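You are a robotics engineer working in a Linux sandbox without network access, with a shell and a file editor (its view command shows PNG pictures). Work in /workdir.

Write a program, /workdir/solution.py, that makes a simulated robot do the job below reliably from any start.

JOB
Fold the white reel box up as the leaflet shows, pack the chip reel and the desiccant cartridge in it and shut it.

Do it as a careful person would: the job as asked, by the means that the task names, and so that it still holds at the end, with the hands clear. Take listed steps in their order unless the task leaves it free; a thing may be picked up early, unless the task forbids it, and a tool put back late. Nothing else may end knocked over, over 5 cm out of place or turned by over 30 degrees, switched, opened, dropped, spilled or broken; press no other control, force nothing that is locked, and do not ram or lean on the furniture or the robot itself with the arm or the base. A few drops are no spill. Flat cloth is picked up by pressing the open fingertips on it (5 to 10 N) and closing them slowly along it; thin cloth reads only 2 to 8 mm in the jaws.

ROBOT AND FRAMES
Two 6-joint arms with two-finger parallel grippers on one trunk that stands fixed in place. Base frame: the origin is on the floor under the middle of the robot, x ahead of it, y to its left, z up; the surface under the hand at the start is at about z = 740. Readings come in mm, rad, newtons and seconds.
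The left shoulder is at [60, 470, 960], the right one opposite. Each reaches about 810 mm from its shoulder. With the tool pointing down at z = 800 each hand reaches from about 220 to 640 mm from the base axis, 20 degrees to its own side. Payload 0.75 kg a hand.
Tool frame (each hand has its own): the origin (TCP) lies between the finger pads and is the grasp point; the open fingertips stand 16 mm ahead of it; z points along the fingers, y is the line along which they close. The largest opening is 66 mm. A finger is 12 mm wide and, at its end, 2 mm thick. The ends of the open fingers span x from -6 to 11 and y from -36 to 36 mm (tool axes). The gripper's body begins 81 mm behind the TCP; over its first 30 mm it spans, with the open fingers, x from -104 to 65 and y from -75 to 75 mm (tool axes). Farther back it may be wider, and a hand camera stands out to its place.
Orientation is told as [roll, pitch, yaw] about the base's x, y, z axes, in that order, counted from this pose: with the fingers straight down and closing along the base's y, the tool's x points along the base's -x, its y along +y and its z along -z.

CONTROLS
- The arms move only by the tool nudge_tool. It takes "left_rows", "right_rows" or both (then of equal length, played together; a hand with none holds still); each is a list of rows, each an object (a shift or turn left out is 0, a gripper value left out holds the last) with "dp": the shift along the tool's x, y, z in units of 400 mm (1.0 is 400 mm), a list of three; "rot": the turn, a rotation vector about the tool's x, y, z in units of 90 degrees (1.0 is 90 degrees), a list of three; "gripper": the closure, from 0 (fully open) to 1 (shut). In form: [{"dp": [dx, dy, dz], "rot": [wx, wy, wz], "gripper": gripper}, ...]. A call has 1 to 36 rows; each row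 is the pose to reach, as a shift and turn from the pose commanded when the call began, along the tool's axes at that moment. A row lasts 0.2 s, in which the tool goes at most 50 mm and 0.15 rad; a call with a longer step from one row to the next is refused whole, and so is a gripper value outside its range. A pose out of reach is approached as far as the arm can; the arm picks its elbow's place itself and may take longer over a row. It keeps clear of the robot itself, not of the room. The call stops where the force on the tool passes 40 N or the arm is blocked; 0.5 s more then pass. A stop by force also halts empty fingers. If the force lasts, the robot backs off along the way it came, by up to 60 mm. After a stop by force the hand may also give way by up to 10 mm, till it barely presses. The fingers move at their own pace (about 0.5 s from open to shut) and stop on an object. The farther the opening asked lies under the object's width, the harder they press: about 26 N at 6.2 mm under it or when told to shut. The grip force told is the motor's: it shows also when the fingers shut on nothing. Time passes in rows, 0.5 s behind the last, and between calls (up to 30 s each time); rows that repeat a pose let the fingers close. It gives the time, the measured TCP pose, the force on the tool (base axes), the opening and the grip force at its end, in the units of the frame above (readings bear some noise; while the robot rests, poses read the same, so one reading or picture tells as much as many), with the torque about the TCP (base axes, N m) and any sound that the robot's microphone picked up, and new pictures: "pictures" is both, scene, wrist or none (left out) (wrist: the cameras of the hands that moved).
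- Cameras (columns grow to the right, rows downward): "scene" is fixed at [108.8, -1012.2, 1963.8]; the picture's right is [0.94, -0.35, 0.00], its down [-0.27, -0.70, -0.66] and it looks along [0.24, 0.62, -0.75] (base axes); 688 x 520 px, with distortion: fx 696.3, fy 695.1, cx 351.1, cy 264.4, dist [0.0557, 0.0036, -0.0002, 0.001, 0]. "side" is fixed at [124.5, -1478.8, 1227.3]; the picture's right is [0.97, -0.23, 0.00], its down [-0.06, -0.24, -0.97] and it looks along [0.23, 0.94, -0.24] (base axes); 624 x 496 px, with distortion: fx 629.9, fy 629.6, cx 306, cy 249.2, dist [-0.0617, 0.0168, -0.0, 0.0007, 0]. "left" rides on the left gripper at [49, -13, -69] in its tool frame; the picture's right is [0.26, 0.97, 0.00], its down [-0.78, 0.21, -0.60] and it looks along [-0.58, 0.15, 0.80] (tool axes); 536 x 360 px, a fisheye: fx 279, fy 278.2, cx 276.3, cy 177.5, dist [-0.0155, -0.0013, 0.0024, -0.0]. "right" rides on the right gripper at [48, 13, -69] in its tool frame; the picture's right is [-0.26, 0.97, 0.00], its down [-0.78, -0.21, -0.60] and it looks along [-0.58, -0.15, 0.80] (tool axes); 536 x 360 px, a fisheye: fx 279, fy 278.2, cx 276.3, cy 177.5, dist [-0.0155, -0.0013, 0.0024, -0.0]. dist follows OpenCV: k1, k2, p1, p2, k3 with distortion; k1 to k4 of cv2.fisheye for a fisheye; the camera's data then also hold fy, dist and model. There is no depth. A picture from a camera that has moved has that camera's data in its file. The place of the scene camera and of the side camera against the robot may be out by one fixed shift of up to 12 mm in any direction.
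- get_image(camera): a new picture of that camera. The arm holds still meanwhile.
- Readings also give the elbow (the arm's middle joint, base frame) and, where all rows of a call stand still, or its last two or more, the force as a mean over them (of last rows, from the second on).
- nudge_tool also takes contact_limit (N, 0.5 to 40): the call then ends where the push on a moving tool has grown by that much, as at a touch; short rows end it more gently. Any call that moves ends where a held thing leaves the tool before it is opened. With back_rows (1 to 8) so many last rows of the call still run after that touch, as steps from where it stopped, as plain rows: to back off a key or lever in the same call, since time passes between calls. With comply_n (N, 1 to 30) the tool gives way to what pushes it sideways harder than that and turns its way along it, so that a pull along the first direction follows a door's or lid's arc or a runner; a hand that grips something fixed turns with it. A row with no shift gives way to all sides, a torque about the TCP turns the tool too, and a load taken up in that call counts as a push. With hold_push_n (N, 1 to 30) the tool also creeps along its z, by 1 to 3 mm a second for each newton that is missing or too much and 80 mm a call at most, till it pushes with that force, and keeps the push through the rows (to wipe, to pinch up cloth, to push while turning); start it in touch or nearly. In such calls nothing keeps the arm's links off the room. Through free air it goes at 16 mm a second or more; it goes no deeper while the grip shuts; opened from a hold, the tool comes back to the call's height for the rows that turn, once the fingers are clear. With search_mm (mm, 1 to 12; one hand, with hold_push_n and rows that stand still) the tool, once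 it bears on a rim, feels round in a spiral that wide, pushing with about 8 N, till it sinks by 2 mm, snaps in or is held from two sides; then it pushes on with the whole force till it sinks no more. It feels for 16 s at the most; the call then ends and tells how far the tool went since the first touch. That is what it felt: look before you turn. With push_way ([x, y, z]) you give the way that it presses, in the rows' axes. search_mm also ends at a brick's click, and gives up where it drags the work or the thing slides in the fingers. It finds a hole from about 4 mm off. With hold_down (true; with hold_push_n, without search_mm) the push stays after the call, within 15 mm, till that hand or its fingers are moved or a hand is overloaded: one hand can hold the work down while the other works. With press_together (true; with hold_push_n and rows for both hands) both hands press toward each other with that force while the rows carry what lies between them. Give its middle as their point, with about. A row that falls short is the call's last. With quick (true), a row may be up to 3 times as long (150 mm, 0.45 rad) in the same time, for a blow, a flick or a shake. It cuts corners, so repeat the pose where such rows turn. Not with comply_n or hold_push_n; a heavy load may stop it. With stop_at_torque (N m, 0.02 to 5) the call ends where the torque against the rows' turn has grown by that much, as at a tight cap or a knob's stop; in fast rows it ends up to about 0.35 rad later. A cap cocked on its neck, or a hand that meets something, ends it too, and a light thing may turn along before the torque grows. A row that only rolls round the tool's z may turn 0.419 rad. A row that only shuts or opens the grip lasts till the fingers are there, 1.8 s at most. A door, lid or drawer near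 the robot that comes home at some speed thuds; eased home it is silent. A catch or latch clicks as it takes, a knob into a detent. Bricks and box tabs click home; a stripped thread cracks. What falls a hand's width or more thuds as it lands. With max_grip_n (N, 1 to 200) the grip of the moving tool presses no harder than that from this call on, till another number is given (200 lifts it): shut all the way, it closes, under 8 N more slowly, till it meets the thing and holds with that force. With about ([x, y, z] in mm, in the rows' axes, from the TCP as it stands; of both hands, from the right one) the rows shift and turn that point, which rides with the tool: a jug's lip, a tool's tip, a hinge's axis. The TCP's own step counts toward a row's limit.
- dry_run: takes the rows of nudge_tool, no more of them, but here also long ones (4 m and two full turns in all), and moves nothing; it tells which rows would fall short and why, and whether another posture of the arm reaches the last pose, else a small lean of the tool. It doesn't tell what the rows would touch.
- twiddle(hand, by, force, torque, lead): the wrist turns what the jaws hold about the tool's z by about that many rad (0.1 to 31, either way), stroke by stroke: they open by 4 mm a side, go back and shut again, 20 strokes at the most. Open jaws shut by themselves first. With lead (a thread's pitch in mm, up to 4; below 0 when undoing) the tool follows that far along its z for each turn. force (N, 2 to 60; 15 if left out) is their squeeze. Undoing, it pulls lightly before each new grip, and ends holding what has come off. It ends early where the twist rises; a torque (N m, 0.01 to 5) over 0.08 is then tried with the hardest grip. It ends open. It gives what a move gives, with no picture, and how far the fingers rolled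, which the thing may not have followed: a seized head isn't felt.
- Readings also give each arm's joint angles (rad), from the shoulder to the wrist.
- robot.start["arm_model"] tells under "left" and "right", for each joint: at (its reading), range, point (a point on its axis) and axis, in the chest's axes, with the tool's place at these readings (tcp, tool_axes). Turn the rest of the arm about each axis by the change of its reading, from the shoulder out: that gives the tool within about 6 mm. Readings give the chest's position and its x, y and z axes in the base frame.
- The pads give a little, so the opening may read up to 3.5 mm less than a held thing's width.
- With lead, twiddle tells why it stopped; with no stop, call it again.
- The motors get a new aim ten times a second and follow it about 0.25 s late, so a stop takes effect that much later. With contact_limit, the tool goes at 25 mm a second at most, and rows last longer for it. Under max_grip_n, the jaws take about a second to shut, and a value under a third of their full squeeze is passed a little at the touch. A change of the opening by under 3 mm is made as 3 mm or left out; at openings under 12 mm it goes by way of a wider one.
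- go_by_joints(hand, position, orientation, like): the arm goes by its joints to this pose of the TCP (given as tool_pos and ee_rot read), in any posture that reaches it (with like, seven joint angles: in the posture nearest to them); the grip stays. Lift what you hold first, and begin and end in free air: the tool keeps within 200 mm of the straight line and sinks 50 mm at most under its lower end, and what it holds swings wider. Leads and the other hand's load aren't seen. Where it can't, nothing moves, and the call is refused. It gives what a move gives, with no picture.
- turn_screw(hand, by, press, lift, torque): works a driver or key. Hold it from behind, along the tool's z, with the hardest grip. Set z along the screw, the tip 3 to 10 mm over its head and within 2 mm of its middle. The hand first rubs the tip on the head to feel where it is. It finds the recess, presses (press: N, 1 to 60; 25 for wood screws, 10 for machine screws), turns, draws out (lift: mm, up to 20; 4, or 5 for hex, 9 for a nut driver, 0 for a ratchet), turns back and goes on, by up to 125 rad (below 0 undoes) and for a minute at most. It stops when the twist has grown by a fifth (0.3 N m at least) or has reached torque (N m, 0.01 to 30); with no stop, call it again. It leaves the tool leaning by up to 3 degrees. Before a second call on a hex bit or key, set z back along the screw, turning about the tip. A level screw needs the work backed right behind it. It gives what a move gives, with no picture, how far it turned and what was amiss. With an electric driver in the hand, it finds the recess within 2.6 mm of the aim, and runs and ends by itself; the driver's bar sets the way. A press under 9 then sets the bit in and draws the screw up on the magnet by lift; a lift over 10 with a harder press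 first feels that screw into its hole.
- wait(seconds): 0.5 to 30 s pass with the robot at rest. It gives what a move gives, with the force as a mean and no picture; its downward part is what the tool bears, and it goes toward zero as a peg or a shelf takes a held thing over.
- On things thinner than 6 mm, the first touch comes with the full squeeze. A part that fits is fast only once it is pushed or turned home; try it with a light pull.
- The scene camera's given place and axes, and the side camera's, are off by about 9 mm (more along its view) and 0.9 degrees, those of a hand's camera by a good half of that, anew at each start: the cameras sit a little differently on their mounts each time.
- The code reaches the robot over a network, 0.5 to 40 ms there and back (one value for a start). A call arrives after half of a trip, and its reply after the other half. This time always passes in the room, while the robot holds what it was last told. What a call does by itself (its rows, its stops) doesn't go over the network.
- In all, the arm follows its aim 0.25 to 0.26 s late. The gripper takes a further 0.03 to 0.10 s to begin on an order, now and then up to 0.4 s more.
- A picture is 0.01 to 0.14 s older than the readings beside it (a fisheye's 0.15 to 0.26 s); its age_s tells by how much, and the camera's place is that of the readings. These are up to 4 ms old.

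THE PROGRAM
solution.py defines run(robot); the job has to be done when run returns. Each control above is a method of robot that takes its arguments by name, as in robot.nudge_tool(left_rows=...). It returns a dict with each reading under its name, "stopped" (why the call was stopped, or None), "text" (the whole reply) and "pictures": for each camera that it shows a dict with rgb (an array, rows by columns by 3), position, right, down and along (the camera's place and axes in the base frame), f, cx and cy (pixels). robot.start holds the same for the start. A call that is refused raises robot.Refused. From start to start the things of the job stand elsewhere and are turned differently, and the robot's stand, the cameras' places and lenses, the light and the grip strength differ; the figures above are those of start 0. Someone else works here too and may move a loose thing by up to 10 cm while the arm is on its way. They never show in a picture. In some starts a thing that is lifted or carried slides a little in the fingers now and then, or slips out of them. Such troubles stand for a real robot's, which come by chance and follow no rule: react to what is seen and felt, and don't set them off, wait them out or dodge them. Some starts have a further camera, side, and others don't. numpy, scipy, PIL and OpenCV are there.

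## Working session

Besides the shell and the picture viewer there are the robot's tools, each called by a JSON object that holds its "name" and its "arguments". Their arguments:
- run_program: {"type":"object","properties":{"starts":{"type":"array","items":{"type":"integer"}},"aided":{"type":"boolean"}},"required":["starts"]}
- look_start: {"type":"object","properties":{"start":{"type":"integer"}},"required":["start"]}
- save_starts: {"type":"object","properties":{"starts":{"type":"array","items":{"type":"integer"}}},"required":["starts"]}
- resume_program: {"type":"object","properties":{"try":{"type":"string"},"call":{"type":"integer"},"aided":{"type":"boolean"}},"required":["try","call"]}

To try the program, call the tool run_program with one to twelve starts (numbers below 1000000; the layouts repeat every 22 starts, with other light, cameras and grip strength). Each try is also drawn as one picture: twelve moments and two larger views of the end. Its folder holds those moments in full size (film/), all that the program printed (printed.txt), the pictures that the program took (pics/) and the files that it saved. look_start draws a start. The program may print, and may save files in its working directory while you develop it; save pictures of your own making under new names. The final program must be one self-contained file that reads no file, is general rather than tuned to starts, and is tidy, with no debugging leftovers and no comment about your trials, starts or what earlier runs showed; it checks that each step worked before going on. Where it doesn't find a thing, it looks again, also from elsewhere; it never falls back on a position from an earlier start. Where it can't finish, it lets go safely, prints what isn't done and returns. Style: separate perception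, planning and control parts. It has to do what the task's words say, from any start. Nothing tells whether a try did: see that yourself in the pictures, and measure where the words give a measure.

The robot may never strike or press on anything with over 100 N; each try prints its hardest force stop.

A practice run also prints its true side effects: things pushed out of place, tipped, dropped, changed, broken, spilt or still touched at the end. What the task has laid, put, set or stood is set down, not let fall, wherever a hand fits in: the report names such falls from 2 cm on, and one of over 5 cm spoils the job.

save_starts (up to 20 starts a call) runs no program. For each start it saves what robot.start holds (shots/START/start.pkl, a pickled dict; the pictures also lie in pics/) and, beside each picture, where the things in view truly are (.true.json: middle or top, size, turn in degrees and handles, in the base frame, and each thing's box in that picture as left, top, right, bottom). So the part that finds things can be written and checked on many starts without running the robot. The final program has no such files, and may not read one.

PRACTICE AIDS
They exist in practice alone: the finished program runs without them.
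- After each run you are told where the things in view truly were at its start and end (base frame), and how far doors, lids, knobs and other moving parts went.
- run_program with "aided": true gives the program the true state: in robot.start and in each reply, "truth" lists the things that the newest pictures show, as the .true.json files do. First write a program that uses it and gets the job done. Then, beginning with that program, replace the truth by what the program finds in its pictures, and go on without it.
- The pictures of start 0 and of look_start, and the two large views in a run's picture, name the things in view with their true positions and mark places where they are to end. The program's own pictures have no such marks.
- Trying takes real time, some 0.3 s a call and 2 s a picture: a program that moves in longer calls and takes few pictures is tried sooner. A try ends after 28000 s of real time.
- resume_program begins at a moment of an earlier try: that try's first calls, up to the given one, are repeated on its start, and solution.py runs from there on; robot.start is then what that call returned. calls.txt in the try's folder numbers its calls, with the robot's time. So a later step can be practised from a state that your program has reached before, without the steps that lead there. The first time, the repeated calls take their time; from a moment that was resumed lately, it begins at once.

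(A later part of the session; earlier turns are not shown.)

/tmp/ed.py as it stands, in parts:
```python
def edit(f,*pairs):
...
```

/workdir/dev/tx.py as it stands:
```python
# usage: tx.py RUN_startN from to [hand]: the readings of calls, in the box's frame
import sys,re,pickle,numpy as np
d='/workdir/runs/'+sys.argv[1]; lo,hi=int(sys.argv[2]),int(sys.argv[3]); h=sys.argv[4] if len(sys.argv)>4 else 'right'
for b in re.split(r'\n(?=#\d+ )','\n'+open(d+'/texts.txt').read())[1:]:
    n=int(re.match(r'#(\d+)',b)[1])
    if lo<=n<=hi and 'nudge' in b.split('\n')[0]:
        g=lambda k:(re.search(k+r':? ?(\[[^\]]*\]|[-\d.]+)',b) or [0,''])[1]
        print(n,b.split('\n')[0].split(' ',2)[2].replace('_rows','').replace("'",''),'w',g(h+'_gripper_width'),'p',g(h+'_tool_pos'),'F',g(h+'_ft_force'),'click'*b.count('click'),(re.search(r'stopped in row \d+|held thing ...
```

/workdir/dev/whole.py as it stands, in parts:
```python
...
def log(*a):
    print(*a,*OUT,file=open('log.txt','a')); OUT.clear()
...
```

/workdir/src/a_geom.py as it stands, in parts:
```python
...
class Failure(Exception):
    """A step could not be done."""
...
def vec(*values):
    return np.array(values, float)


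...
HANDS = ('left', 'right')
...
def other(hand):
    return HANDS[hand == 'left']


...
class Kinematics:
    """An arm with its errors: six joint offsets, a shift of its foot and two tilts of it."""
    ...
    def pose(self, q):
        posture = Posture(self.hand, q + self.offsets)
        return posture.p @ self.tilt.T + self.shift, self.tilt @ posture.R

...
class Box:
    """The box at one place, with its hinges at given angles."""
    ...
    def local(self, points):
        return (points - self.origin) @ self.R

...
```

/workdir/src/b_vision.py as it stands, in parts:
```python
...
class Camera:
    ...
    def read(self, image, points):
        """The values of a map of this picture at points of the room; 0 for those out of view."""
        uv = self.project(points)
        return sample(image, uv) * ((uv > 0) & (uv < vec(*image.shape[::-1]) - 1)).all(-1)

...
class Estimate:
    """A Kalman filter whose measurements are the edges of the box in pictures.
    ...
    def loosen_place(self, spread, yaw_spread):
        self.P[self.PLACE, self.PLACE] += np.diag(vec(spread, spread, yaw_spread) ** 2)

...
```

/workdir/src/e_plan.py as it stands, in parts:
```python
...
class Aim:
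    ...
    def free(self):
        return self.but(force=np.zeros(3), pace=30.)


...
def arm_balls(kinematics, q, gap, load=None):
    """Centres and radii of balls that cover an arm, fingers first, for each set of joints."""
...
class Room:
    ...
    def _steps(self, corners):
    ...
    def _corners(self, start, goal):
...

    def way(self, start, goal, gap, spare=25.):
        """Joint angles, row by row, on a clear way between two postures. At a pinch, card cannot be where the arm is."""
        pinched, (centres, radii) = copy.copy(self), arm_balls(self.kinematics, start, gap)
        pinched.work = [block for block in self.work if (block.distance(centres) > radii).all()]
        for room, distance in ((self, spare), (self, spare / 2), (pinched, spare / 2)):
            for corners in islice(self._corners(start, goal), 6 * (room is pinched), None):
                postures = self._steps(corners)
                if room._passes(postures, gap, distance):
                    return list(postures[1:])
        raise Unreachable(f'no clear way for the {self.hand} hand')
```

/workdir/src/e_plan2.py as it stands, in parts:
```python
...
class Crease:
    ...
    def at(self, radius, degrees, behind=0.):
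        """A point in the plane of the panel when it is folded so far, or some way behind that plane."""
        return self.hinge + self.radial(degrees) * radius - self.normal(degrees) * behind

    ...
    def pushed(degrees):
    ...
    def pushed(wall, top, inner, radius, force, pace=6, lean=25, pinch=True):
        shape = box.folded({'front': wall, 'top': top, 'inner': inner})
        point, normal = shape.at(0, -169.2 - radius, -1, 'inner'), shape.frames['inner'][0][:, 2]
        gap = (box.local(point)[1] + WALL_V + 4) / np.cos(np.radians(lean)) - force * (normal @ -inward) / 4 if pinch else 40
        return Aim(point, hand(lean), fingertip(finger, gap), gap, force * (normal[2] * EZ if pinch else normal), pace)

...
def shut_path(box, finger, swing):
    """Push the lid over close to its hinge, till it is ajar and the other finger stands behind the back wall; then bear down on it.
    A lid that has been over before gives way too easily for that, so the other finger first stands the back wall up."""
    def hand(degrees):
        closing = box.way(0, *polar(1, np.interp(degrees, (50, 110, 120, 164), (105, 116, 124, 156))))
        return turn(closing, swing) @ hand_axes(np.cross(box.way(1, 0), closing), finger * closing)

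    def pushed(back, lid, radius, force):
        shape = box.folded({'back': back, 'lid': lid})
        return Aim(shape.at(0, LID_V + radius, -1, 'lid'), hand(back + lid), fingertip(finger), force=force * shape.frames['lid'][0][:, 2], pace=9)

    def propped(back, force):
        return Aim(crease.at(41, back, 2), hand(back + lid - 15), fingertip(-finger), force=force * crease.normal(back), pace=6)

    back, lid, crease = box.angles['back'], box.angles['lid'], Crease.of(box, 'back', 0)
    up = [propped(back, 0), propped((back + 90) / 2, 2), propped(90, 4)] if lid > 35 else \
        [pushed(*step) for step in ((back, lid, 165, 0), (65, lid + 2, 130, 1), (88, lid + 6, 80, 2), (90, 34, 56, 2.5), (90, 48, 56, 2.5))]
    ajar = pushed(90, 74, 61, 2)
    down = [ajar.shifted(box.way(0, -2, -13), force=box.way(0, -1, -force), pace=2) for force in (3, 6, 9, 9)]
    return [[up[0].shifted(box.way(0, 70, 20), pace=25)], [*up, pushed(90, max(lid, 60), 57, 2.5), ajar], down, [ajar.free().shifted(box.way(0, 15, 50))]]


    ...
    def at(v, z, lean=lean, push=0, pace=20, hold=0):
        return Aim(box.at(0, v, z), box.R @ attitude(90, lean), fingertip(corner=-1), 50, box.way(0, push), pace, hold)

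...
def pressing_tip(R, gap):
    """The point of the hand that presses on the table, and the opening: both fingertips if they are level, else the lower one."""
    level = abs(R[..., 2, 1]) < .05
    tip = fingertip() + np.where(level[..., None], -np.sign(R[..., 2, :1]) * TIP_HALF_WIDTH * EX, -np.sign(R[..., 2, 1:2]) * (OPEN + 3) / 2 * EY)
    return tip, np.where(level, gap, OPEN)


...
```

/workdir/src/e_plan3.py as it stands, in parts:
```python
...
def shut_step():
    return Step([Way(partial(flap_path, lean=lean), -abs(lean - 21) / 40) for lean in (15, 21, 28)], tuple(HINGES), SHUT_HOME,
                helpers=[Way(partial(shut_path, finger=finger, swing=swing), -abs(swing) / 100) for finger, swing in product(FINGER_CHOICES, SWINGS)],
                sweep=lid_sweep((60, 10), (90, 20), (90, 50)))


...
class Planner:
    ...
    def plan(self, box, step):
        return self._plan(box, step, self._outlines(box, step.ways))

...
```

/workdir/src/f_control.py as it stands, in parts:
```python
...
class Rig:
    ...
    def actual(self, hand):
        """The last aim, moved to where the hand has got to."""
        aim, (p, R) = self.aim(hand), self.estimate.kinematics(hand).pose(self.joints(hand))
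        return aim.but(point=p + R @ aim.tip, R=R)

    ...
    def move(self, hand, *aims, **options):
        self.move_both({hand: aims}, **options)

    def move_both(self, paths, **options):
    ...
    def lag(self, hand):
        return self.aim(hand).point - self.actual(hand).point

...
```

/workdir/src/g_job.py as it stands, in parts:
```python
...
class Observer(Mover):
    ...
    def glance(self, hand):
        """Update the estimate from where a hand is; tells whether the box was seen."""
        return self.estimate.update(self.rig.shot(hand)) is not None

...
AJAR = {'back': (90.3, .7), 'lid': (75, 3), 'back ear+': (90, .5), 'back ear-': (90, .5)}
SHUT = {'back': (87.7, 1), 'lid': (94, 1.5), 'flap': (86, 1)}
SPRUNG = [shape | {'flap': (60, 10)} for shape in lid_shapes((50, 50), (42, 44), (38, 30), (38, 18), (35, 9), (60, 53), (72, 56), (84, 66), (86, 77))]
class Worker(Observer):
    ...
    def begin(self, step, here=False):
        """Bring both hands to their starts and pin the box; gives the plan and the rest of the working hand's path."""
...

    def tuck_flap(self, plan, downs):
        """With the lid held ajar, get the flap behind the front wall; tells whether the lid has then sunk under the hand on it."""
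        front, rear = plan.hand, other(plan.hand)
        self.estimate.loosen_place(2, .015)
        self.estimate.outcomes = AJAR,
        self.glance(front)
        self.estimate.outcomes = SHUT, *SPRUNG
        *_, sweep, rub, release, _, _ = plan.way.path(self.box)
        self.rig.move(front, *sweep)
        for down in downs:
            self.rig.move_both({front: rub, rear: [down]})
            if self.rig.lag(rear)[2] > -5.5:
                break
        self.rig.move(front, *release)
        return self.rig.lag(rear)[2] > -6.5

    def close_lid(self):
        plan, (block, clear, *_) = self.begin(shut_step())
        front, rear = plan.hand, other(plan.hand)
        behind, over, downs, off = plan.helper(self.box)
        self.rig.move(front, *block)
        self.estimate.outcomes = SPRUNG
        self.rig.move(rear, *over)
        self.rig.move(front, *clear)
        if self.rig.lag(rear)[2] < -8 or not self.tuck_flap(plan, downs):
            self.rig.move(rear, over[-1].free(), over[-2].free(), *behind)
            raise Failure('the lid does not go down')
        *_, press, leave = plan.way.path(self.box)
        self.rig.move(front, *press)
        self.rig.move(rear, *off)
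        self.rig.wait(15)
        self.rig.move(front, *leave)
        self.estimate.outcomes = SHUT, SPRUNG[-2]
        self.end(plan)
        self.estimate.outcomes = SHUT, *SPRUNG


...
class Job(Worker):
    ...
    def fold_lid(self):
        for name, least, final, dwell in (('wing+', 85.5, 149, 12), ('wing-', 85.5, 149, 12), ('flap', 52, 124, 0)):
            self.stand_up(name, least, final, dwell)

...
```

```bash
cd /workdir && cat > /tmp/e.py <<'EOF'
exec(open('/workdir/dev/ed.py').read())
edit('src/g_job.py', "(('wing+', 85.5, 149, 12), ('wing-', 85.5, 149, 12),", "(('wing+', 90, 152, 12), ('wing-', 90, 152, 12),",
("    def tuck_flap(self, plan, downs):", "        *_, press, leave = plan.way.path(self.box)\n"), '''    def check_lid(self, hand, most):
        if -self.rig.lag(hand)[2] > most:
            raise Failure('the lid does not go down')

    def tuck_flap(self, plan, downs):
        """With the lid held ajar, get the flap behind the front wall, so that the lid sinks under the hand on it."""
        front, rear = plan.hand, other(plan.hand)
        self.estimate.loosen_place(2, .015)
        self.estimate.outcomes = AJAR,
        self.glance(front)
        self.estimate.outcomes = SHUT, *SPRUNG
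        *_, sweep, rub, release, _, _ = plan.way.path(self.box)
        self.rig.move(front, *sweep)
        for down in downs:
            self.rig.move_both({front: rub, rear: [down]})
            if self.rig.lag(rear)[2] > -5.5:
                break
        self.rig.move(front, *release)
        self.check_lid(rear, 6.5)

    def close_lid(self):
        plan, (block, clear, *_) = self.begin(shut_step())
        front, rear = plan.hand, other(plan.hand)
        behind, *over, downs, off = plan.helper(self.box)
        self.rig.move(front, *block)
        self.estimate.outcomes = SPRUNG
        try:
            for stage in over:
                self.rig.move(rear, *stage)
                self.check_lid(rear, 8)
            self.rig.move(front, *clear)
            self.tuck_flap(plan, downs)
        except Failure:
            self.rig.move(rear, self.rig.actual(rear).free(), over[0][-2].free(), *behind)
            raise
''')
edit('src/e_plan2.py', "[*up, pushed(90, max(lid, 60), 57, 2.5), ajar], down,", "[*up, pushed(90, max(lid, 60), 57, 2.5)], [ajar], down,\n           ")
edit('src/e_plan.py', ("    def way(self, start, goal, gap, spare=25.):", "                postures = self._steps(corners)\n"), '''    def _pinched(self, q, gap, reach):
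        """The room without the card that is thought to be within some reach of the arm."""
        room, (centres, radii) = copy.copy(self), arm_balls(self.kinematics, q, gap)
        room.work = [block for block in self.work if (block.distance(centres) > radii + reach).all()]
        return room

    def way(self, start, goal, gap):
        """Joint angles, row by row, on a clear way between two postures. At a pinch, the arm rises past the card next to it."""
        for room, distance, first in ((self, 25, 0), (self, 12, 0), *((self._pinched(start, gap, reach), 12, 6) for reach in (0, 40))):
            for corners in islice(self._corners(start, goal), first, None):
''')
EOF
python3 /tmp/e.py; cat dev/ed.py; sed -n '/def close_lid/,/^# ====/p' src/g_job.py | tail -16; tail -8 src/e_plan.py; python3 dev/lg.py '122_start38' 0 200 all | cut -c1-250 | head -40; python3 dev/lg.py '122_start41' 0 150 all| cut -c1-250 | head -24
```

```text
def edit(f,*pairs):
    p='/workdir/'+f; s=open(p).read()
    for a,b in zip(pairs[::2],pairs[1::2]):
        if isinstance(a,tuple):
            i=s.index(a[0]); j=s.index(a[1],i+1); s=s[:i]+b+s[j:]
        else:
            assert s.count(a)==1,(s.count(a),a); s=s.replace(a,b)
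    open(p,'w').write(s)
            self.rig.move(front, *clear)
            self.tuck_flap(plan, downs)
        except Failure:
            self.rig.move(rear, self.rig.actual(rear).free(), over[0][-2].free(), *behind)
            raise
        *_, press, leave = plan.way.path(self.box)
        self.rig.move(front, *press)
        self.rig.move(rear, *off)
        self.rig.wait(15)
        self.rig.move(front, *leave)
        self.estimate.outcomes = SHUT, SPRUNG[-2]
        self.end(plan)
        self.estimate.outcomes = SHUT, *SPRUNG


# ======================================================================================================
        for room, distance, first in ((self, 25, 0), (self, 12, 0), *((self._pinched(start, gap, reach), 12, 6) for reach in (0, 40))):
            for corners in islice(self._corners(start, goal), first, None):
                postures = self._steps(corners)
                if room._passes(postures, gap, distance):
                    return list(postures[1:])
        raise Unreachable(f'no clear way for the {self.hand} hand')


===== 122_start38
bearings edge [312. -1.] l9:0.83 l10:0.94 l11:0.97 l12:0.82 r13:0.86 r14:0.85 r15:0.97 r16:0.94
 reel [ 683 -398 147] [688, -412, 835] -32
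 cartridge [375 387 6] [380, 383, 748] -174
 leaflet [858 -28. 4] [861, -32, 873] -85
#57 transfer cartridge fit(1,-1,0 q0.81) => r25:0.88 r26:0.85
#88 drag to 461 -85 11 => r27:0.95 r28:0.83
#107 drag to 453 -81 3 => r29:0.95 r30:0.85
#126 drag to 458 -91 4
#88 roll side+ !!the box cannot be moved to where it is needed => 0/0? l31:0.92
#149 roll side+ !!the box cannot be moved to where it is needed => 0/0? l32:0.93
#153 roll side+ !!the box cannot be moved to where it is needed => 0/0? l33:0.92
#157 roll side+ !!the box cannot be moved to where it is needed => 0/0? l34:0.92
#161 roll side+ !!the box cannot be moved to where it is needed => 0/0? l35:0.92
#165 roll side+ !!the box cannot be moved to where it is needed => 0/0? l36:0.93
#169 roll side+ !!the box cannot be moved to where it is needed => 0/0? l37:0.92
END #173 cpu31 si
===== 122_start41
bearings edge [264. 0.] l9:0.76 l10:0.95 l11:0.75 l12:0.77 r13:0.69 r14:0.65 r15:0.79 r16:0.73
 reel [ 648 -292 -13. ] [649, -297, 835] -12
 cartridge [415 453 -67] [415, 452, 748] -67
 leaflet [778 14 -9] [778, 9, 873] -100
#57 transfer cartridge fit(-2,-0,0 q0.82) => r25:0.84 l26:X r27:0.87
#88 drag to 428 -35 -12
#111 drag to 428 -35 -12 !!no clear way for the right hand
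#88 roll side+ !!no clear way for the right hand => 0/-0? l28:0.94
#118 drag to 428 -35 -12 !!no clear way for the right hand
#118 roll side+ !!no clear way for the right hand => 0/-0? l29:0.94
#125 drag to 428 -35 -12 !!no clear way for the right hand
#125 roll side+ !!no clear way for the right hand => 0/-0? l30:0.95
#132 drag to 428 -35 -12 !!no clear way for the right hand
#132 roll side+ !!no clear way for the right hand => 0/-0? l31:0.96
#139 drag to 428 -35 -12 !!no clear way for the right hand
#139 roll side+ !!no clear way for the right hand => 0/-0? l32:0.96
#146 drag to 428 -35 -12 !!no clear way for the right hand
#146 roll side+ !!no clear way for the right hand => 0/-0? l33:0.95
END #160 cpu25 si
```

```bash
cd /workdir && grep -E "bearings|=>|drag" runs/122_start38/log.txt | head -9 | cut -c1-120; grep -E "bearings|=>|drag" runs/122_start41/log.txt | head -5 | cut -c1-120; cat dev/dragan.py; for s in 122_start26 122_start42; do grep -E "bearings|=>  E|drag" runs/$s/log.txt | head -14 | cut -c1-110; done
```

```text
bearings E(-1,3,0.2) [474 -109 y36 ] edge [312.  -1.] l9:0.83 l10:0.94 l11:0.97 l12:0.82 r13:0.86 r14:0.85 r15:0.97 r16:
   =>  E(-1,2,0.4)[460 -100 y20 ] r25:0.88 r26:0.85
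#88 t155 drag  to 461 -85 11
   =>  E(-2,2,0.2)[463 -104 y12 ] r27:0.95 r28:0.83
#107 t194 drag  to 453 -81 3
   =>  E(-3,3,0.1)[468 -107 y9 ] r29:0.95 r30:0.85
#126 t234 drag  to 458 -91 4
   => side+=0~1/0.0? E(-3,3,0.0)[468 -107 y9 ] l31:0.92
   => side+=0~1/0.0? E(-3,2,0.1)[468 -107 y9 ] l32:0.93
bearings E(1,2,0.3) [406 -68 y6 ] edge [264.   0.] l9:0.76 l10:0.95 l11:0.75 l12:0.77 r13:0.69 r14:0.65 r15:0.79 r16:0.7
   =>  E(1,2,0.2)[410 -66 y1 ] r25:0.84 l26:X r27:0.87
#88 t161 drag  to 428 -35 -12
#111 t215 drag  to 428 -35 -12 !!no clear way for the right hand
   => side+=0~1/-0.0? E(1,2,0.2)[410 -66 y1 ] l28:0.94
exec(open('/workdir/dev/lib.py').read())
for run in sys.argv[1:]:
  run=run.replace('_','_start'); S,L=pickle.load(open(f'runs/{run}/rec.pkl','rb'))
  for n,rest in re.findall(r'#(\d+) t\d+ drag (.*)',open(f'runs/{run}/log.txt').read())[:6]:
    n=int(n)
    if S[0]['n']>n+3: continue
    a=[s for s in S if s['n']<=n+3][-1]; b=[s for s in S if s['n']>n+3][0]; A,B=(Box(*s['true'][0][:2],s['true'][1]) for s in(a,b)); print(run,n,rest,A.site*vec(1,1,57.3),B.site*vec(1,1,57.3))
    E=A
    for h in HANDS:
        K=Kinematics(h,a['x'][Estimate.ARM[h]]); l=[e for e in L if n<e['n']<b['n'] and e['h']==h and e['force'][2]<-.5]
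        tip=pressing_tip(K.pose(l[-1]['q'])[1],0)[0]; f=lambda q:(lambda p,R:p+R@tip)(*K.pose(q)); P=np.array([f(e['meas']) for e in l]); p0=E.local(P[0])
        print('   ',h[0],'at',p0[:2].round(),'slip',((P[-1]-P[0]-B.at(*p0)+A.at(*p0))@B.R)[:2].round(),'z',P[:,2]-740,'Fz',np.round([e['F'][2] for e in l]))
bearings E(-1,-1,-0.2) [366 -94 y-5 ] edge [216.   1.] l9:0.95 l10:0.97 l11:0.98 l12:0.98 r13:0.78 r14:0.84 r1
#87 t162 drag  to 410 90 9 r25:0.82 <STOP stopped in row 8 (right hand): the force on the to> !!stopped in row
#102 t197 drag  to 410 90 9 r27:0.76 <STOP stopped in row 8 (right hand): the force on the to> !!stopped in ro
   =>  E(-0,0,-0.3)[374 -59 y-3 ] r29:0.62 l30:X r31:X
#117 t228 drag  to 410 115 9
   =>  E(-1,-0,-0.3)[384 -33 y-2 ] r39:0.85 l40:X r41:X
#162 t314 drag  to 410 115 9
   =>  E(-0,-0,-0.2)[415 113 y9 ] r49:0.94 l50:0.99
#207 t402 drag  to 410 115 9
   =>  E(-0,-1,-0.0)[412 -10 y9 ] l66:0.94 {0.99 l a60f-1s-20 E(-0,-0,-0.7)} l67:0.93
   =>  E(-1,-0,-0.2)[393 16 y-11 ] l89:0.90 {0.97 l a0f-1s0 E(-1,0,0.1)} l90:0.94
   =>  E(-1,-1,-0.3)[395 -32 y-4 ] l94:0.91 {0.91 l a0f1s0 E(-1,-2,-0.6)} l95:0.93
   =>  E(-3,-0,-0.2)[409 -129 y-4 ] r108:0.78 {1.00 r a0f1s0 E(-1,-1,0.1)} r109:0.81
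   =>  E(-3,-0,-0.2)[389 -179 y-11 ] r116:0.76 {1.00 r a0f1s-20 E(-1,-2,-0.6)} r117:0.94
bearings E(3,2,0.5) [391 -140 y5 ] edge [268.   0.] l9:0.91 l10:0.98 l11:0.88 l12:0.75 r13:0.68 r14:0.89 r15:0
   =>  E(3,2,0.4)[393 -127 y4 ] r25:0.93 l26:X r27:X
#87 t164 drag  to 428 -35 -12
#132 t252 drag  to 428 -35 -12 r35:0.93 <STOP stopped in row 8 (right hand): the force on the to> !!stopped in
#147 t291 drag  to 428 -35 -12 r37:0.94 <STOP stopped in row 8 (right hand): the force on the to> !!stopped in
#162 t326 drag  to 428 -35 -12 r39:0.94 <STOP stopped in row 8 (right hand): the force on the to> !!stopped in
#177 t362 drag  to 428 -35 -12 r41:0.94 <STOP stopped in row 1 (right hand): the force on the to> !!stopped in
   =>  E(2,1,-0.1)[400 -103 y4 ] r44:0.94 l45:X r46:X
#197 t406 drag  to 428 -35 -12
   =>  E(2,3,0.2)[400 -92 y2 ] r54:0.91 l55:X r56:0.83
#242 t493 drag  to 428 -35 -12
   =>  E(2,2,0.1)[429 -50 y-11 ] r57:0.74 l58:0.95
#265 t549 drag  to 428 -35 -12
   =>  E(2,2,0.1)[409 -14 y-13 ] r74:0.95 {1.00 r a0f1s0 E(3,3,0.6)} l75:0.93
```

View /workdir/runs/122_start41/film.png

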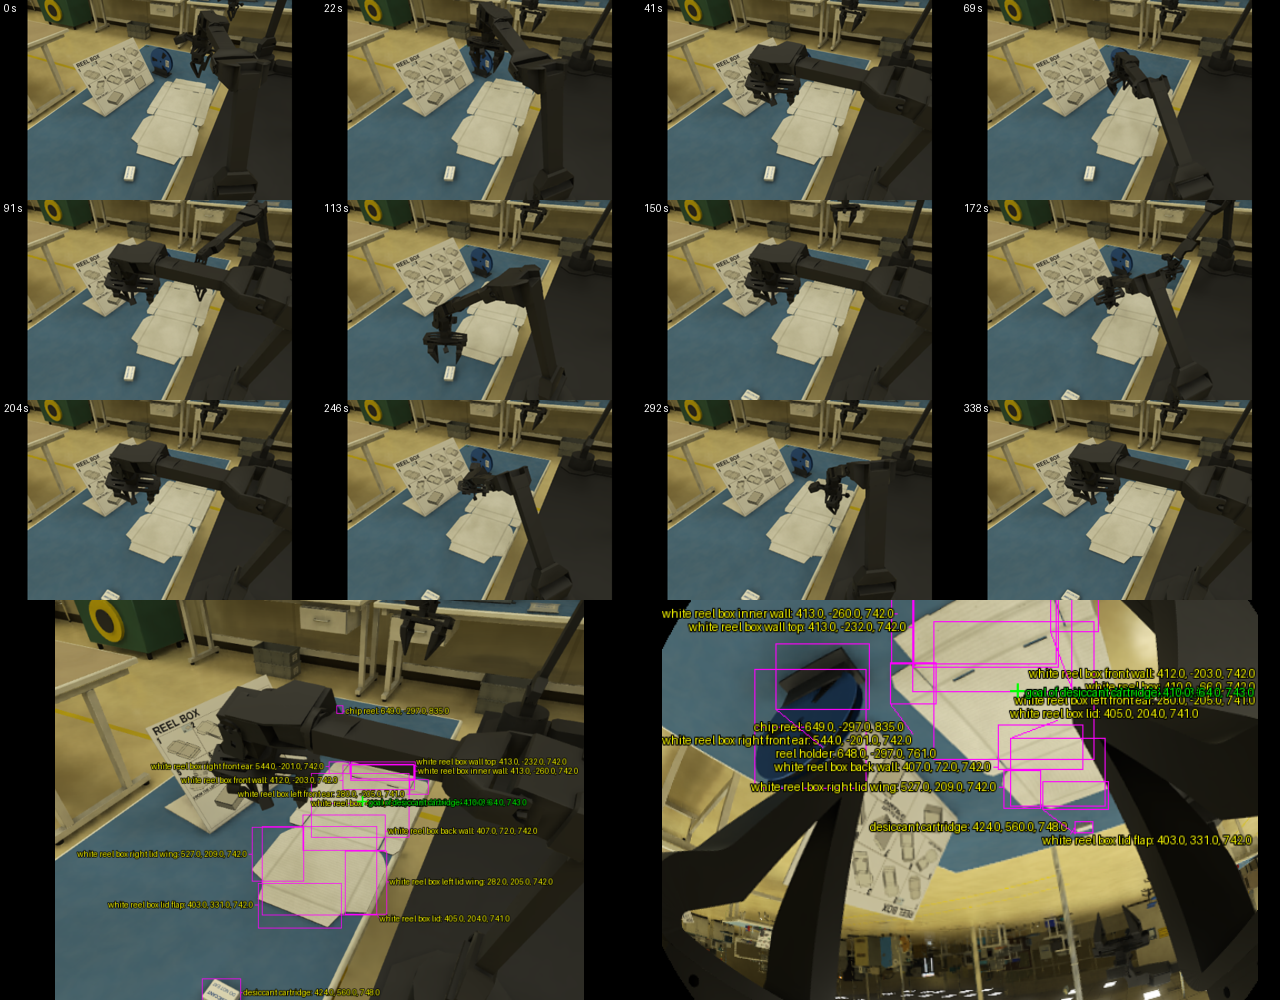

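```bash
cd /workdir && python3 dev/dragan.py 122_26 122_38 122_41 122_42 122_28 122_30 122_32 122_36 122_37 2>&1 | sed 's/\. / /g; s/\.\]/]/g; s/  */ /g; s/\[ /[/g; s/<STOP.*measured one/STOP/' | cut -c1-170; python3 dev/tx.py 122_start42 132 141 right;  python3 dev/tx.py 122_start26 87 95 right
```

```text
122_start26 87 to 410 90 9 r25:0.82 STOP [366 -94 -5] [366 -94 -5]
Traceback (most recent call last):
 File "/workdir/dev/dragan.py", line 11, in <module>
 tip=pressing_tip(K.pose(l[-1]['q'])[1],0)[0]; f=lambda q:(lambda p,R:p+R@tip)(*K.pose(q)); P=np.array([f(e['meas']) for e in l]); p0=E.local(P[0])
 ~^^^^
IndexError: list index out of range
133 {left: 15} w 66.1 p [385.3, -378.3, 1068.0] F [7.8, 0.6, 2.7]  
134 {right: 23} w 0.0 p [302.1, -318.2, 793.5] F [1.2, 1.6, 3.7]  
137 {left: 8, right: 8} w 0.0 p [301.1, -318.0, 759.5] F [-2.8, -1.3, 3.9]  stopped in row 8
138 {left: 10} w 0.0 p [301.2, -317.9, 759.5] F [-2.7, -0.6, 4.0]  
139 {right: 10} w 24.8 p [294.7, -305.7, 820.9] F [-0.1, 0.3, -7.6]  
140 {left: 14} w 24.8 p [294.7, -305.7, 821.0] F [0.3, -1.1, -7.7]  
88 {left: 10} w 66.0 p [389.8, -373.7, 1071.9] F [8.3, 0.6, 3.5]  
89 {right: 11} w 0.0 p [241.0, -260.4, 787.1] F [0.8, 0.3, 2.5]  
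92 {left: 8, right: 8} w 0.0 p [242.8, -261.2, 754.0] F [0.4, 0.7, 0.7]  stopped in row 8
93 {left: 10} w 0.0 p [242.7, -261.2, 754.0] F [-0.5, -0.4, 0.4]  
94 {right: 10} w 25.0 p [258.7, -253.4, 816.2] F [-0.5, -0.1, -7.1]  
95 {left: 9} w 25.0 p [258.7, -253.4, 816.3] F [0.2, 0.1, -6.2]  
```

```bash
cd /workdir && sed -i 's/^        tip=pressing_tip/        if not l: continue\n        tip=pressing_tip/; s/read())\[:6\]/read())[:8]/' dev/dragan.py && python3 dev/dragan.py 122_26 122_38 122_41 122_42 122_28 122_30 122_32 122_36 122_37 2>&1 | sed 's/\. / /g; s/\.\]/]/g; s/  */ /g; s/\[ /[/g; s/<STOP.*measured one/STOP/; s/122_start//' | cut -c1-170; sed -n '/def digging/,/^$/p;/^def fingertip/,/^$/p' src/a_geom.py; grep -n "STIFFNESS" src/a_geom.py
```

```text
26 87 to 410 90 9 r25:0.82 STOP [366 -94 -5] [366 -94 -5]
26 102 to 410 90 9 r27:0.76 STOP [365 -89 -4.1] [365 -89 -4.1]
26 117 to 410 115 9 [363 -84 -3.9] [363 -84 -3.9]
26 162 to 410 115 9 [374 -59 -3.1] [374 -59 -3.1]
26 207 to 410 115 9 [384 -33 -1.9] [384 -33 -1.9]
38 88 to 461 -85 11 [474 -109 35.9] [474 -109 35.9]
38 107 to 453 -81 3 [460 -100 20.1] [460 -100 20.1]
38 126 to 458 -91 4 [463 -104 12] [463 -104 12]
41 88 to 428 -35 -12 [406 -68 6] [406 -68 6]
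41 111 to 428 -35 -12 !!no clear way for the right hand [410 -66 1] [410 -66 1]
41 118 to 428 -35 -12 !!no clear way for the right hand [410 -66 1] [410 -66 1]
41 125 to 428 -35 -12 !!no clear way for the right hand [410 -66 1] [410 -66 1]
41 132 to 428 -35 -12 !!no clear way for the right hand [410 -66 1] [410 -66 1]
41 139 to 428 -35 -12 !!no clear way for the right hand [410 -66 1] [410 -66 1]
41 146 to 428 -35 -12 !!no clear way for the right hand [410 -66 1] [410 -66 1]
41 153 to 428 -35 -12 !!no clear way for the right hand [410 -66 1] [410 -66 1]
42 87 to 428 -35 -12 [391 -140 5.1] [391 -140 5.1]
42 132 to 428 -35 -12 r35:0.93 STOP [393 -127 4.3] [393 -127 4.3]
42 147 to 428 -35 -12 r37:0.94 STOP [395 -123 5] [395 -123 5]
42 162 to 428 -35 -12 r39:0.94 STOP [397 -121 5.1] [397 -121 5.1]
42 177 to 428 -35 -12 r41:0.94 STOP [397 -121 5.1] [397 -121 5.1]
42 197 to 428 -35 -12 [399 -119 5.8] [399 -119 5.8]
42 242 to 428 -35 -12 [400 -103 3.9] [400 -103 3.9]
42 265 to 428 -35 -12 [400 -92 1.9] [400 -92 1.9]
28 56 to 428 -35 -12 [459 -12 -5] [459 -12 -5.3]
30 58 to 482 40 17 [475 -7 14.1] [475 -7 14.1]
30 77 to 464 15 24 [486 30 16.8] [486 30 16.8]
32 88 to 438 -42 -1 [459 -57 26.7] [459 -57 26.7]
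32 153 to 410 -10 -12 [462 -62 20.3] [462 -62 20.3]
36 88 to 428 -60 9 [421 -126 24] [421 -126 24]
36 111 to 428 -60 9 [421 -119 22.7] [421 -119 22.7]
36 130 to 428 -60 9 [423 -111 21.1] [423 -111 21.1]
37 88 to 446 -35 -5 [472 -77 16] [472 -77 16]
37 130 to 410 -10 -12 [455 -49 -0.9] [455 -49 -0.9]
def fingertip(finger=0, gap=OPEN, corner=0):
    """The end of a finger (-1 or 1 along the tool's y; 0 for shut jaws) in tool axes."""
    return vec(TIP_X + corner * TIP_HALF_WIDTH, finger * gap / 2, TIP_Z)

    def digging(self, point, way):
        """How much harder a point presses on the table for each newton of friction as it slides along a way."""
        J = self.jacobian(point)
        yielding = np.einsum('...j,...ji->...i', J[..., 2] / STIFFNESS, J)
        return (yielding * way).sum(-1) / yielding[..., 2]

94:STIFFNESS = vec(95, 265, 227, 35, 37, 20) * 1000
147:        yielding = np.einsum('...j,...ji->...i', J[..., 2] / STIFFNESS, J)
```

```bash
cd /workdir && cat > dev/dragan.py <<'EOF'
exec(open('/workdir/dev/lib.py').read())
import glob
def S_(*a): return re.sub(r'\[ ','[',re.sub(' +',' ',re.sub(r'\.(?=[ \]])','',' '.join(map(str,a)))))
for run in sum((sorted(glob.glob('/workdir/runs/'+a.replace('_','_start'))) for a in sys.argv[1:]),[]):
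  S,L=pickle.load(open(f'{run}/rec.pkl','rb')); D=re.findall(r'#(\d+) t\d+ drag (.*)',open(f'{run}/log.txt').read())
  for n,rest in D:
    n=int(n)
    if '!!' in rest: print(run.split('start')[-1],n,rest[:18],rest[rest.index('!!'):][:40]); continue
    n0=min([e['n'] for e in L if e['n']>n and e['force'][2]<-.5]+[1e9])
    a=[s for s in S if s['n']<=n0][-1]; b=[s for s in S if s['n']>n0][0]; A,B=(Box(*s['true'][0][:2],s['true'][1]) for s in(a,b)); print(S_(run.split('start')[-1],n,rest[:16],(A.site*vec(1,1,57.3)).round(),(B.site*vec(1,1,57.3)).round()))
    for h in HANDS:
        K=Kinematics(h,a['x'][Estimate.ARM[h]]); l=[e for e in L if n<e['n']<b['n'] and e['h']==h and e['force'][2]<-.5]
        if not l: continue
        R=K.pose(l[-1]['q'])[1]; tip=pressing_tip(R,0)[0]; f=lambda q:(lambda p,R:p+R@tip)(*K.pose(q)); P=np.array([f(e['meas']) for e in l]); p0=A.local(P[0]); Q=np.array([f(e['q']) for e in l])
        print(S_('   ',h[0],p0[:2].round(),'one' if tip[1] else 'two','ax',(R[:,2]@A.R*100)[:2].round(),'slip',((P[-1]-P[0]-B.at(*p0)+A.at(*p0))@B.R)[:2].round(),'lag',((Q-P)[-1]@B.R)[:2].round(),'z',P[:,2]-740))
EOF
python3 dev/dragan.py '122_*' | grep -v "no clear"
```

```text
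26 87  to 410 90 9 r25:0 !!stopped in row 8 (right hand): the for
26 102  to 410 90 9 r27:0 !!stopped in row 8 (right hand): the for
26 117 to 410 115 9 [363 -84 -4] [374 -59 -3]
 l [109 377] two ax [-3 -27] slip [-54 156] lag [-6 32] z [0.1 0.2 0.2 -0 0 ]
 r [-114 -180] two ax [-24 -13] slip [74 172] lag [-3 -9] z [1 3.7 3.6 3.4 3 ]
26 162 to 410 115 9 [374 -59 -3] [384 -33 -2]
 l [109 378] two ax [-2 -27] slip [-50 126] lag [-7 33] z [0.1 0.5 0.1 0.1 0.2]
 r [-112 -176] two ax [-25 -13] slip [62 143] lag [-3 -9] z [0.9 4 3.3 3.1 2.9]
26 207 to 410 115 9 [384 -33 -2] [415 113 9]
 l [108 378] two ax [-2 -27] slip [-2 -1] lag [-7 1] z [0.1 0.2 0.4 0.3 0.3]
 r [-112 -175] two ax [-25 -12] slip [6 7] lag [-7 -2] z [0.7 0.6 0.3 0 -0.1]
28 56 to 428 -35 -12 [459 -12 -5] [424 -36 -11]
 l [-129 175] two ax [8 -7] slip [10 -4] lag [-2 3] z [0.7 1.8 2.6 2.5 3.3]
 r [113 -177] two ax [-2 27] slip [-4 8] lag [-1 -8] z [0.3 0.4 0.4 0.3 0.5]
30 58 to 482 40 17 [475 -7 14] [486 30 17]
 l [112 378] two ax [-10 -26] slip [-2 -4] lag [-4 10] z [0.3 0.3 0.5 0.5 0.4]
 r [-108 -167] two ax [-27 3] slip [5 -5] lag [-9 11] z [0.1 0 0.1 0.2 0.4]
30 77 to 464 15 24 [486 30 17] [472 29 21]
 l [132 179] two ax [-6 -27] slip [-21 -19] lag [-6 8] z [-0 1.3 1.5 1.8 1.4]
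 r [-113 -177] two ax [4 27] slip [3 -2] lag [-3 -13] z [0.3 0.2 0.2 0.1 0.2]
31 88 to 428 -35 -12 [416 -117 10] [433 -39 -10]
 l [-133 181] one ax [4 -10] slip [1 -25] lag [5 24] z [-0.6 -0.5 -0.2 -0.2 -0.2]
 r [106 -170] one ax [20 19] slip [15 -16] lag [-23 12] z [-0.3 -0.3 -0.5 -0.6 -0.1]
32 88 to 438 -42 -1 [459 -57 27] [465 -63 21]
 l [135 169] two ax [-14 -24] slip [26 -34] lag [5 6] z [-0 1.5 2.8 3 2 ]
 r [-115 -181] two ax [-4 27] slip [-58 83] lag [-13 6] z [0.8 3.9 3.9 4.3 1.4]
32 153 to 410 -10 -12 [462 -62 20] [461 40 12]
 l [-129 173] two ax [-10 3] slip [16 -20] lag [7 19] z [0.1 0.1 -0.1 0.2 0.1]
 r [106 -178] two ax [27 4] slip [-115 -69] lag [-24 5] z [-0.2 -0.2 0.1 0.4 0.6]
33 109 to 410 -10 -19 [439 90 -2] [419 4 -18]
 l [-103 373] two ax [-27 3] slip [2 -6] lag [-1 -9] z [-0.1 0.3 0.3 0.2 0.1]
 r [110 -187] two ax [11 25] slip [-1 12] lag [-7 -19] z [-0.9 0.3 -0.1 -0.2 -0.2]
36 88 to 428 -60 9 [421 -126 24] [421 -119 23]
 l [127 176] two ax [-15 -23] slip [47 3] lag [20 11] z [-0.1 0.2 0.1 0.4 0.5]
 r [-120 -177] two ax [-3 27] slip [5 88] lag [-3 -3] z [0.7 4 3.6 3.7 3.9]
36 111 to 428 -60 9 [421 -119 23] [423 -111 21]
 l [129 179] two ax [-14 -24] slip [39 0] lag [17 9] z [0.4 0.4 0.8 0.7 0.5]
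 r [-116 -176] two ax [-4 27] slip [4 72] lag [-8 3] z [0.9 4.5 4.4 4.2 4.2]
36 130 to 428 -60 9 [423 -111 21] [427 -106 20]
 l [128 180] two ax [-14 -24] slip [31 -1] lag [16 10] z [0.5 0.8 0.7 0.7 0.5]
 r [-119 -172] two ax [-5 27] slip [1 60] lag [-5 5] z [1.1 4.6 4 4.2 3.7]
37 88 to 446 -35 -5 [472 -77 16] [458 -46 -2]
 l [-133 178] two ax [3 -10] slip [-1 -9] lag [4 21] z [0.2 0.2 0.3 0.5 0.4]
 r [97 -178] two ax [21 17] slip [8 7] lag [-19 2] z [-1.9 -0.7 -0.9 -0.9 -0.9]
37 130 to 410 -10 -12 [455 -49 -1] [448 -40 -4]
 l [-109 380] two ax [-21 -18] slip [16 23] lag [1 10] z [0.2 1.3 0.4 0.6 0.6]
 r [103 -180] two ax [-13 24] slip [-51 22] lag [-8 -2] z [-1.3 2.1 1.7 2.1 2.2]
38 88 to 461 -85 11 [474 -109 36] [460 -100 20]
 l [129 175] two ax [-6 -27] slip [25 -15] lag [6 1] z [0.4 1.4 2.2 3.2 0.3]
 r [-112 -178] two ax [6 27] slip [-10 31] lag [-9 6] z [1 3.3 2.1 1.7 2 ]
38 107 to 453 -81 3 [460 -100 20] [463 -104 12]
 l [131 176] two ax [2 -28] slip [12 -10] lag [8 6] z [0.4 1.3 2.2 2.8 3.2]
 r [-112 -175] two ax [-5 27] slip [-21 46] lag [-10 2] z [1 3.2 4.1 4.1 4.1]
38 126 to 458 -91 4 [463 -104 12] [468 -107 9]
 l [127 174] two ax [18 -21] slip [-0 -1] lag [7 4] z [0.2 0.7 1 1.5 1.8]
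 r [-115 -178] two ax [-8 26] slip [-9 28] lag [-8 3] z [1.1 4.2 4.4 4 4.2]
41 88 to 428 -35 -12 [406 -68 6] [410 -66 1]
 l [129 177] two ax [21 -18] slip [44 -17] lag [11 9] z [0.1 2.7 3.6 0.6 0.5]
 r [-113 -177] two ax [18 -21] slip [-13 68] lag [-3 -3] z [1.1 5 4.3 4.1 4 ]
42 87 to 428 -35 -12 [391 -140 5] [393 -127 4]
 l [130 179] two ax [20 -19] slip [71 32] lag [13 8] z [-0.5 -0.3 -0.2 -0.2 -0.1]
 r [-109 -179] two ax [17 -22] slip [-3 143] lag [-1 -10] z [0.8 3.9 4.6 4.1 3.8]
42 132  to 428 -35 -12 r3 !!stopped in row 8 (right hand): the for
42 147  to 428 -35 -12 r3 !!stopped in row 8 (right hand): the for
42 162  to 428 -35 -12 r3 !!stopped in row 8 (right hand): the for
42 177  to 428 -35 -12 r4 !!stopped in row 1 (right hand): the for
42 197 to 428 -35 -12 [399 -119 6] [400 -103 4]
 l [131 178] two ax [20 -19] slip [64 14] lag [10 5] z [-0.3 -0.1 -0 0.2 -0 ]
 r [-112 -178] two ax [17 -22] slip [-9 120] lag [-0 -11] z [0.6 3.3 3.9 3.8 3.9]
42 242 to 428 -35 -12 [400 -103 4] [400 -92 2]
 l [132 177] two ax [21 -18] slip [55 10] lag [10 5] z [-0.4 -0.1 0.1 -0.1 -0 ]
 r [-112 -178] two ax [18 -21] slip [-4 99] lag [-4 -6] z [0.6 4.6 5.2 3.8 3.8]
42 265 to 428 -35 -12 [400 -92 2] [429 -50 -11]
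 l [-107 382] two ax [-28 -0] slip [11 8] lag [-6 0] z [0.5 0.6 0.4 0.3 0.9]
 r [111 -164] two ax [-11 25] slip [5 -1] lag [-13 5] z [0.1 -0.2 0.2 0.3 0.7]
```

```bash
cd /workdir && sed -n 1,75p src/a_geom.py; grep -n "def sided" -A3 src/*.py; sed -n '/^class Box/,/^# ===/p' src/a_geom.py | head -70; cat dev/lib.py
```

```text
"""Fold the reel box, pack the chip reel and the desiccant cartridge, and shut it.

Lengths are in mm and forces in N; angles are in rad, except hinge angles and hand attitudes (degrees).
The box frame has its origin on the table under the middle of the base, u across the box and v toward the lid.
"""
import copy
import re
from contextlib import suppress
from dataclasses import dataclass, field, replace
from functools import partial
from itertools import islice, product

import cv2
import numpy as np
from scipy.spatial.transform import Rotation

# ======================================================================================================
# Geometry
# ======================================================================================================

TABLE = 740.
EX, EY, EZ = np.eye(3)
HAND_DOWN = np.diag([-1., 1., -1.])


class Failure(Exception):
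    """A step could not be done."""


class Unreachable(Failure):
    """A pose is out of reach or too near to something."""


def vec(*values):
    return np.array(values, float)


def unit(v):
    v = np.asarray(v, float)
    return v / (np.linalg.norm(v, axis=-1, keepdims=True) + 1e-12)


def rot(v):
    return cv2.Rodrigues(np.asarray(v, float))[0]


def rotvec(R):
    return Rotation.from_matrix(R).as_rotvec()


def turn(axis, degrees):
    return rot(np.asarray(axis, float) * np.radians(degrees))


def polar(radius, degrees):
    return radius * np.cos(np.radians(degrees)), radius * np.sin(np.radians(degrees))


def wrap(angle):
    return (angle + np.pi) % (2 * np.pi) - np.pi


def twist(axis, point):
    """Angular and linear velocity of a unit turn about an axis through a point."""
    return np.r_[axis, np.cross(point, axis)]


def slide(axis):
    return np.r_[0., 0., 0., axis]


def hand_axes(along, closing):
    """Tool axes with the fingers pointing along one direction and closing as nearly as may be along another."""
    z = unit(along)
    y = unit(closing - z * (z @ closing))
src/a_geom.py:244:def sided(name, sign):
src/a_geom.py-245-    return name + ('+' if sign > 0 else '-')
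src/a_geom.py-246-
src/a_geom.py-247-
class Box:
    """The box at one place, with its hinges at given angles."""

    def __init__(self, x, y, yaw, angles=None):
        self.origin, self.yaw, self.R = vec(x, y, TABLE), yaw, about_z(yaw)
        self.angles = {name: 0. for name in HINGES} | (angles or {})
        self.frames, self.hinges = {'base': (self.R, self.origin)}, {}
        for name in HINGES:
            parent, point, out, _ = PANELS[name]
            R, t = self.frames[parent]
            axis, centre = vec(out[1], -out[0], 0), vec(*point, CARD / 2)
            folded = R @ turn(axis, self.angles[name])
            self.frames[name] = (folded, t + (R - folded) @ centre)
            self.hinges[name] = (R @ axis, t + R @ centre)

    def folded(self, angles):
        return Box(*self.origin[:2], self.yaw, self.angles | angles)

    def placed(self, x, y, yaw):
        return Box(x, y, yaw, self.angles)

    @property
    def site(self):
        return vec(*self.origin[:2], self.yaw)

    def at(self, u, v, z=0., panel='base'):
        R, t = self.frames[panel]
        return t + R @ vec(u, v, z)

    def way(self, u, v, z=0.):
        return self.R @ vec(u, v, z)

    def local(self, points):
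        return (points - self.origin) @ self.R

    def place(self, points, panels):
        """Where points of the flat blank are now."""
        R, t = (np.array([self.frames[name][i] for name in NAMES])[panels] for i in (0, 1))
        return np.einsum('nij,nj->ni', R, points) + t


# ======================================================================================================
import pickle,json,time,sys,glob,os
for f in sorted(glob.glob('/workdir/src/[a-y]_*.py')): exec(compile(open(f).read(),f,'exec'))
np.set_printoptions(precision=1,suppress=True,linewidth=200)
def load_start(s):
    d=pickle.load(open(f'/workdir/shots/{s}/start.pkl','rb')); T={}
    for c in d['pictures']:
        for t in json.load(open(f'/workdir/shots/{s}/pics/000_{c}.true.json'))['things']: T[t['name']]=t
    return d,T
def overlay(est,shot,scale=1.5,x=None):
    cam,_=est.camera(shot,x); e=Edges(est.box(x),cam); off,found,cov=e.measure(shot.tones,3); found=found>.13; im=cv2.resize(cam.rgb[...,::-1],None,fx=scale,fy=scale)
    for p,o,f,c in zip(e.uv,off,found,cov): cv2.circle(im,tuple(int(v) for v in (p+.5)*scale),1+int(scale>1.6),(128,128,128) if c else (0,200,0) if f and abs(o)<1.5 else (0,0,255) if f else (255,0,255),-1)
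    return im
def sheet(ims,cols,name='a'):
    H=max(i.shape[0] for i in ims); W=max(i.shape[1] for i in ims); S=np.zeros((H*-(-len(ims)//cols),W*cols,3),np.uint8)
    for k,i in enumerate(ims): S[k//cols*H:k//cols*H+i.shape[0],k%cols*W:k%cols*W+i.shape[1]]=i
    cv2.imwrite(f'/workdir/v/{name}.png',S)
def load_rec(run,only=None):
    S,L=pickle.load(open(f'/workdir/runs/{run}/rec.pkl','rb')); out=[]
    for i,s in enumerate(S):
        if only is not None and i not in only: out.append(s); continue
        cam=object.__new__(Camera); cam.__dict__.update(s['cam']); cam.rgb=cv2.imdecode(s['cam']['rgb'],1)
        est=Estimate(); est.x,est.P=s['x'].copy(),s['P'].copy(); s['est']=est; s['shot']=Shot(s['source'],cam,s['q']); out.append(s)
    return out
```

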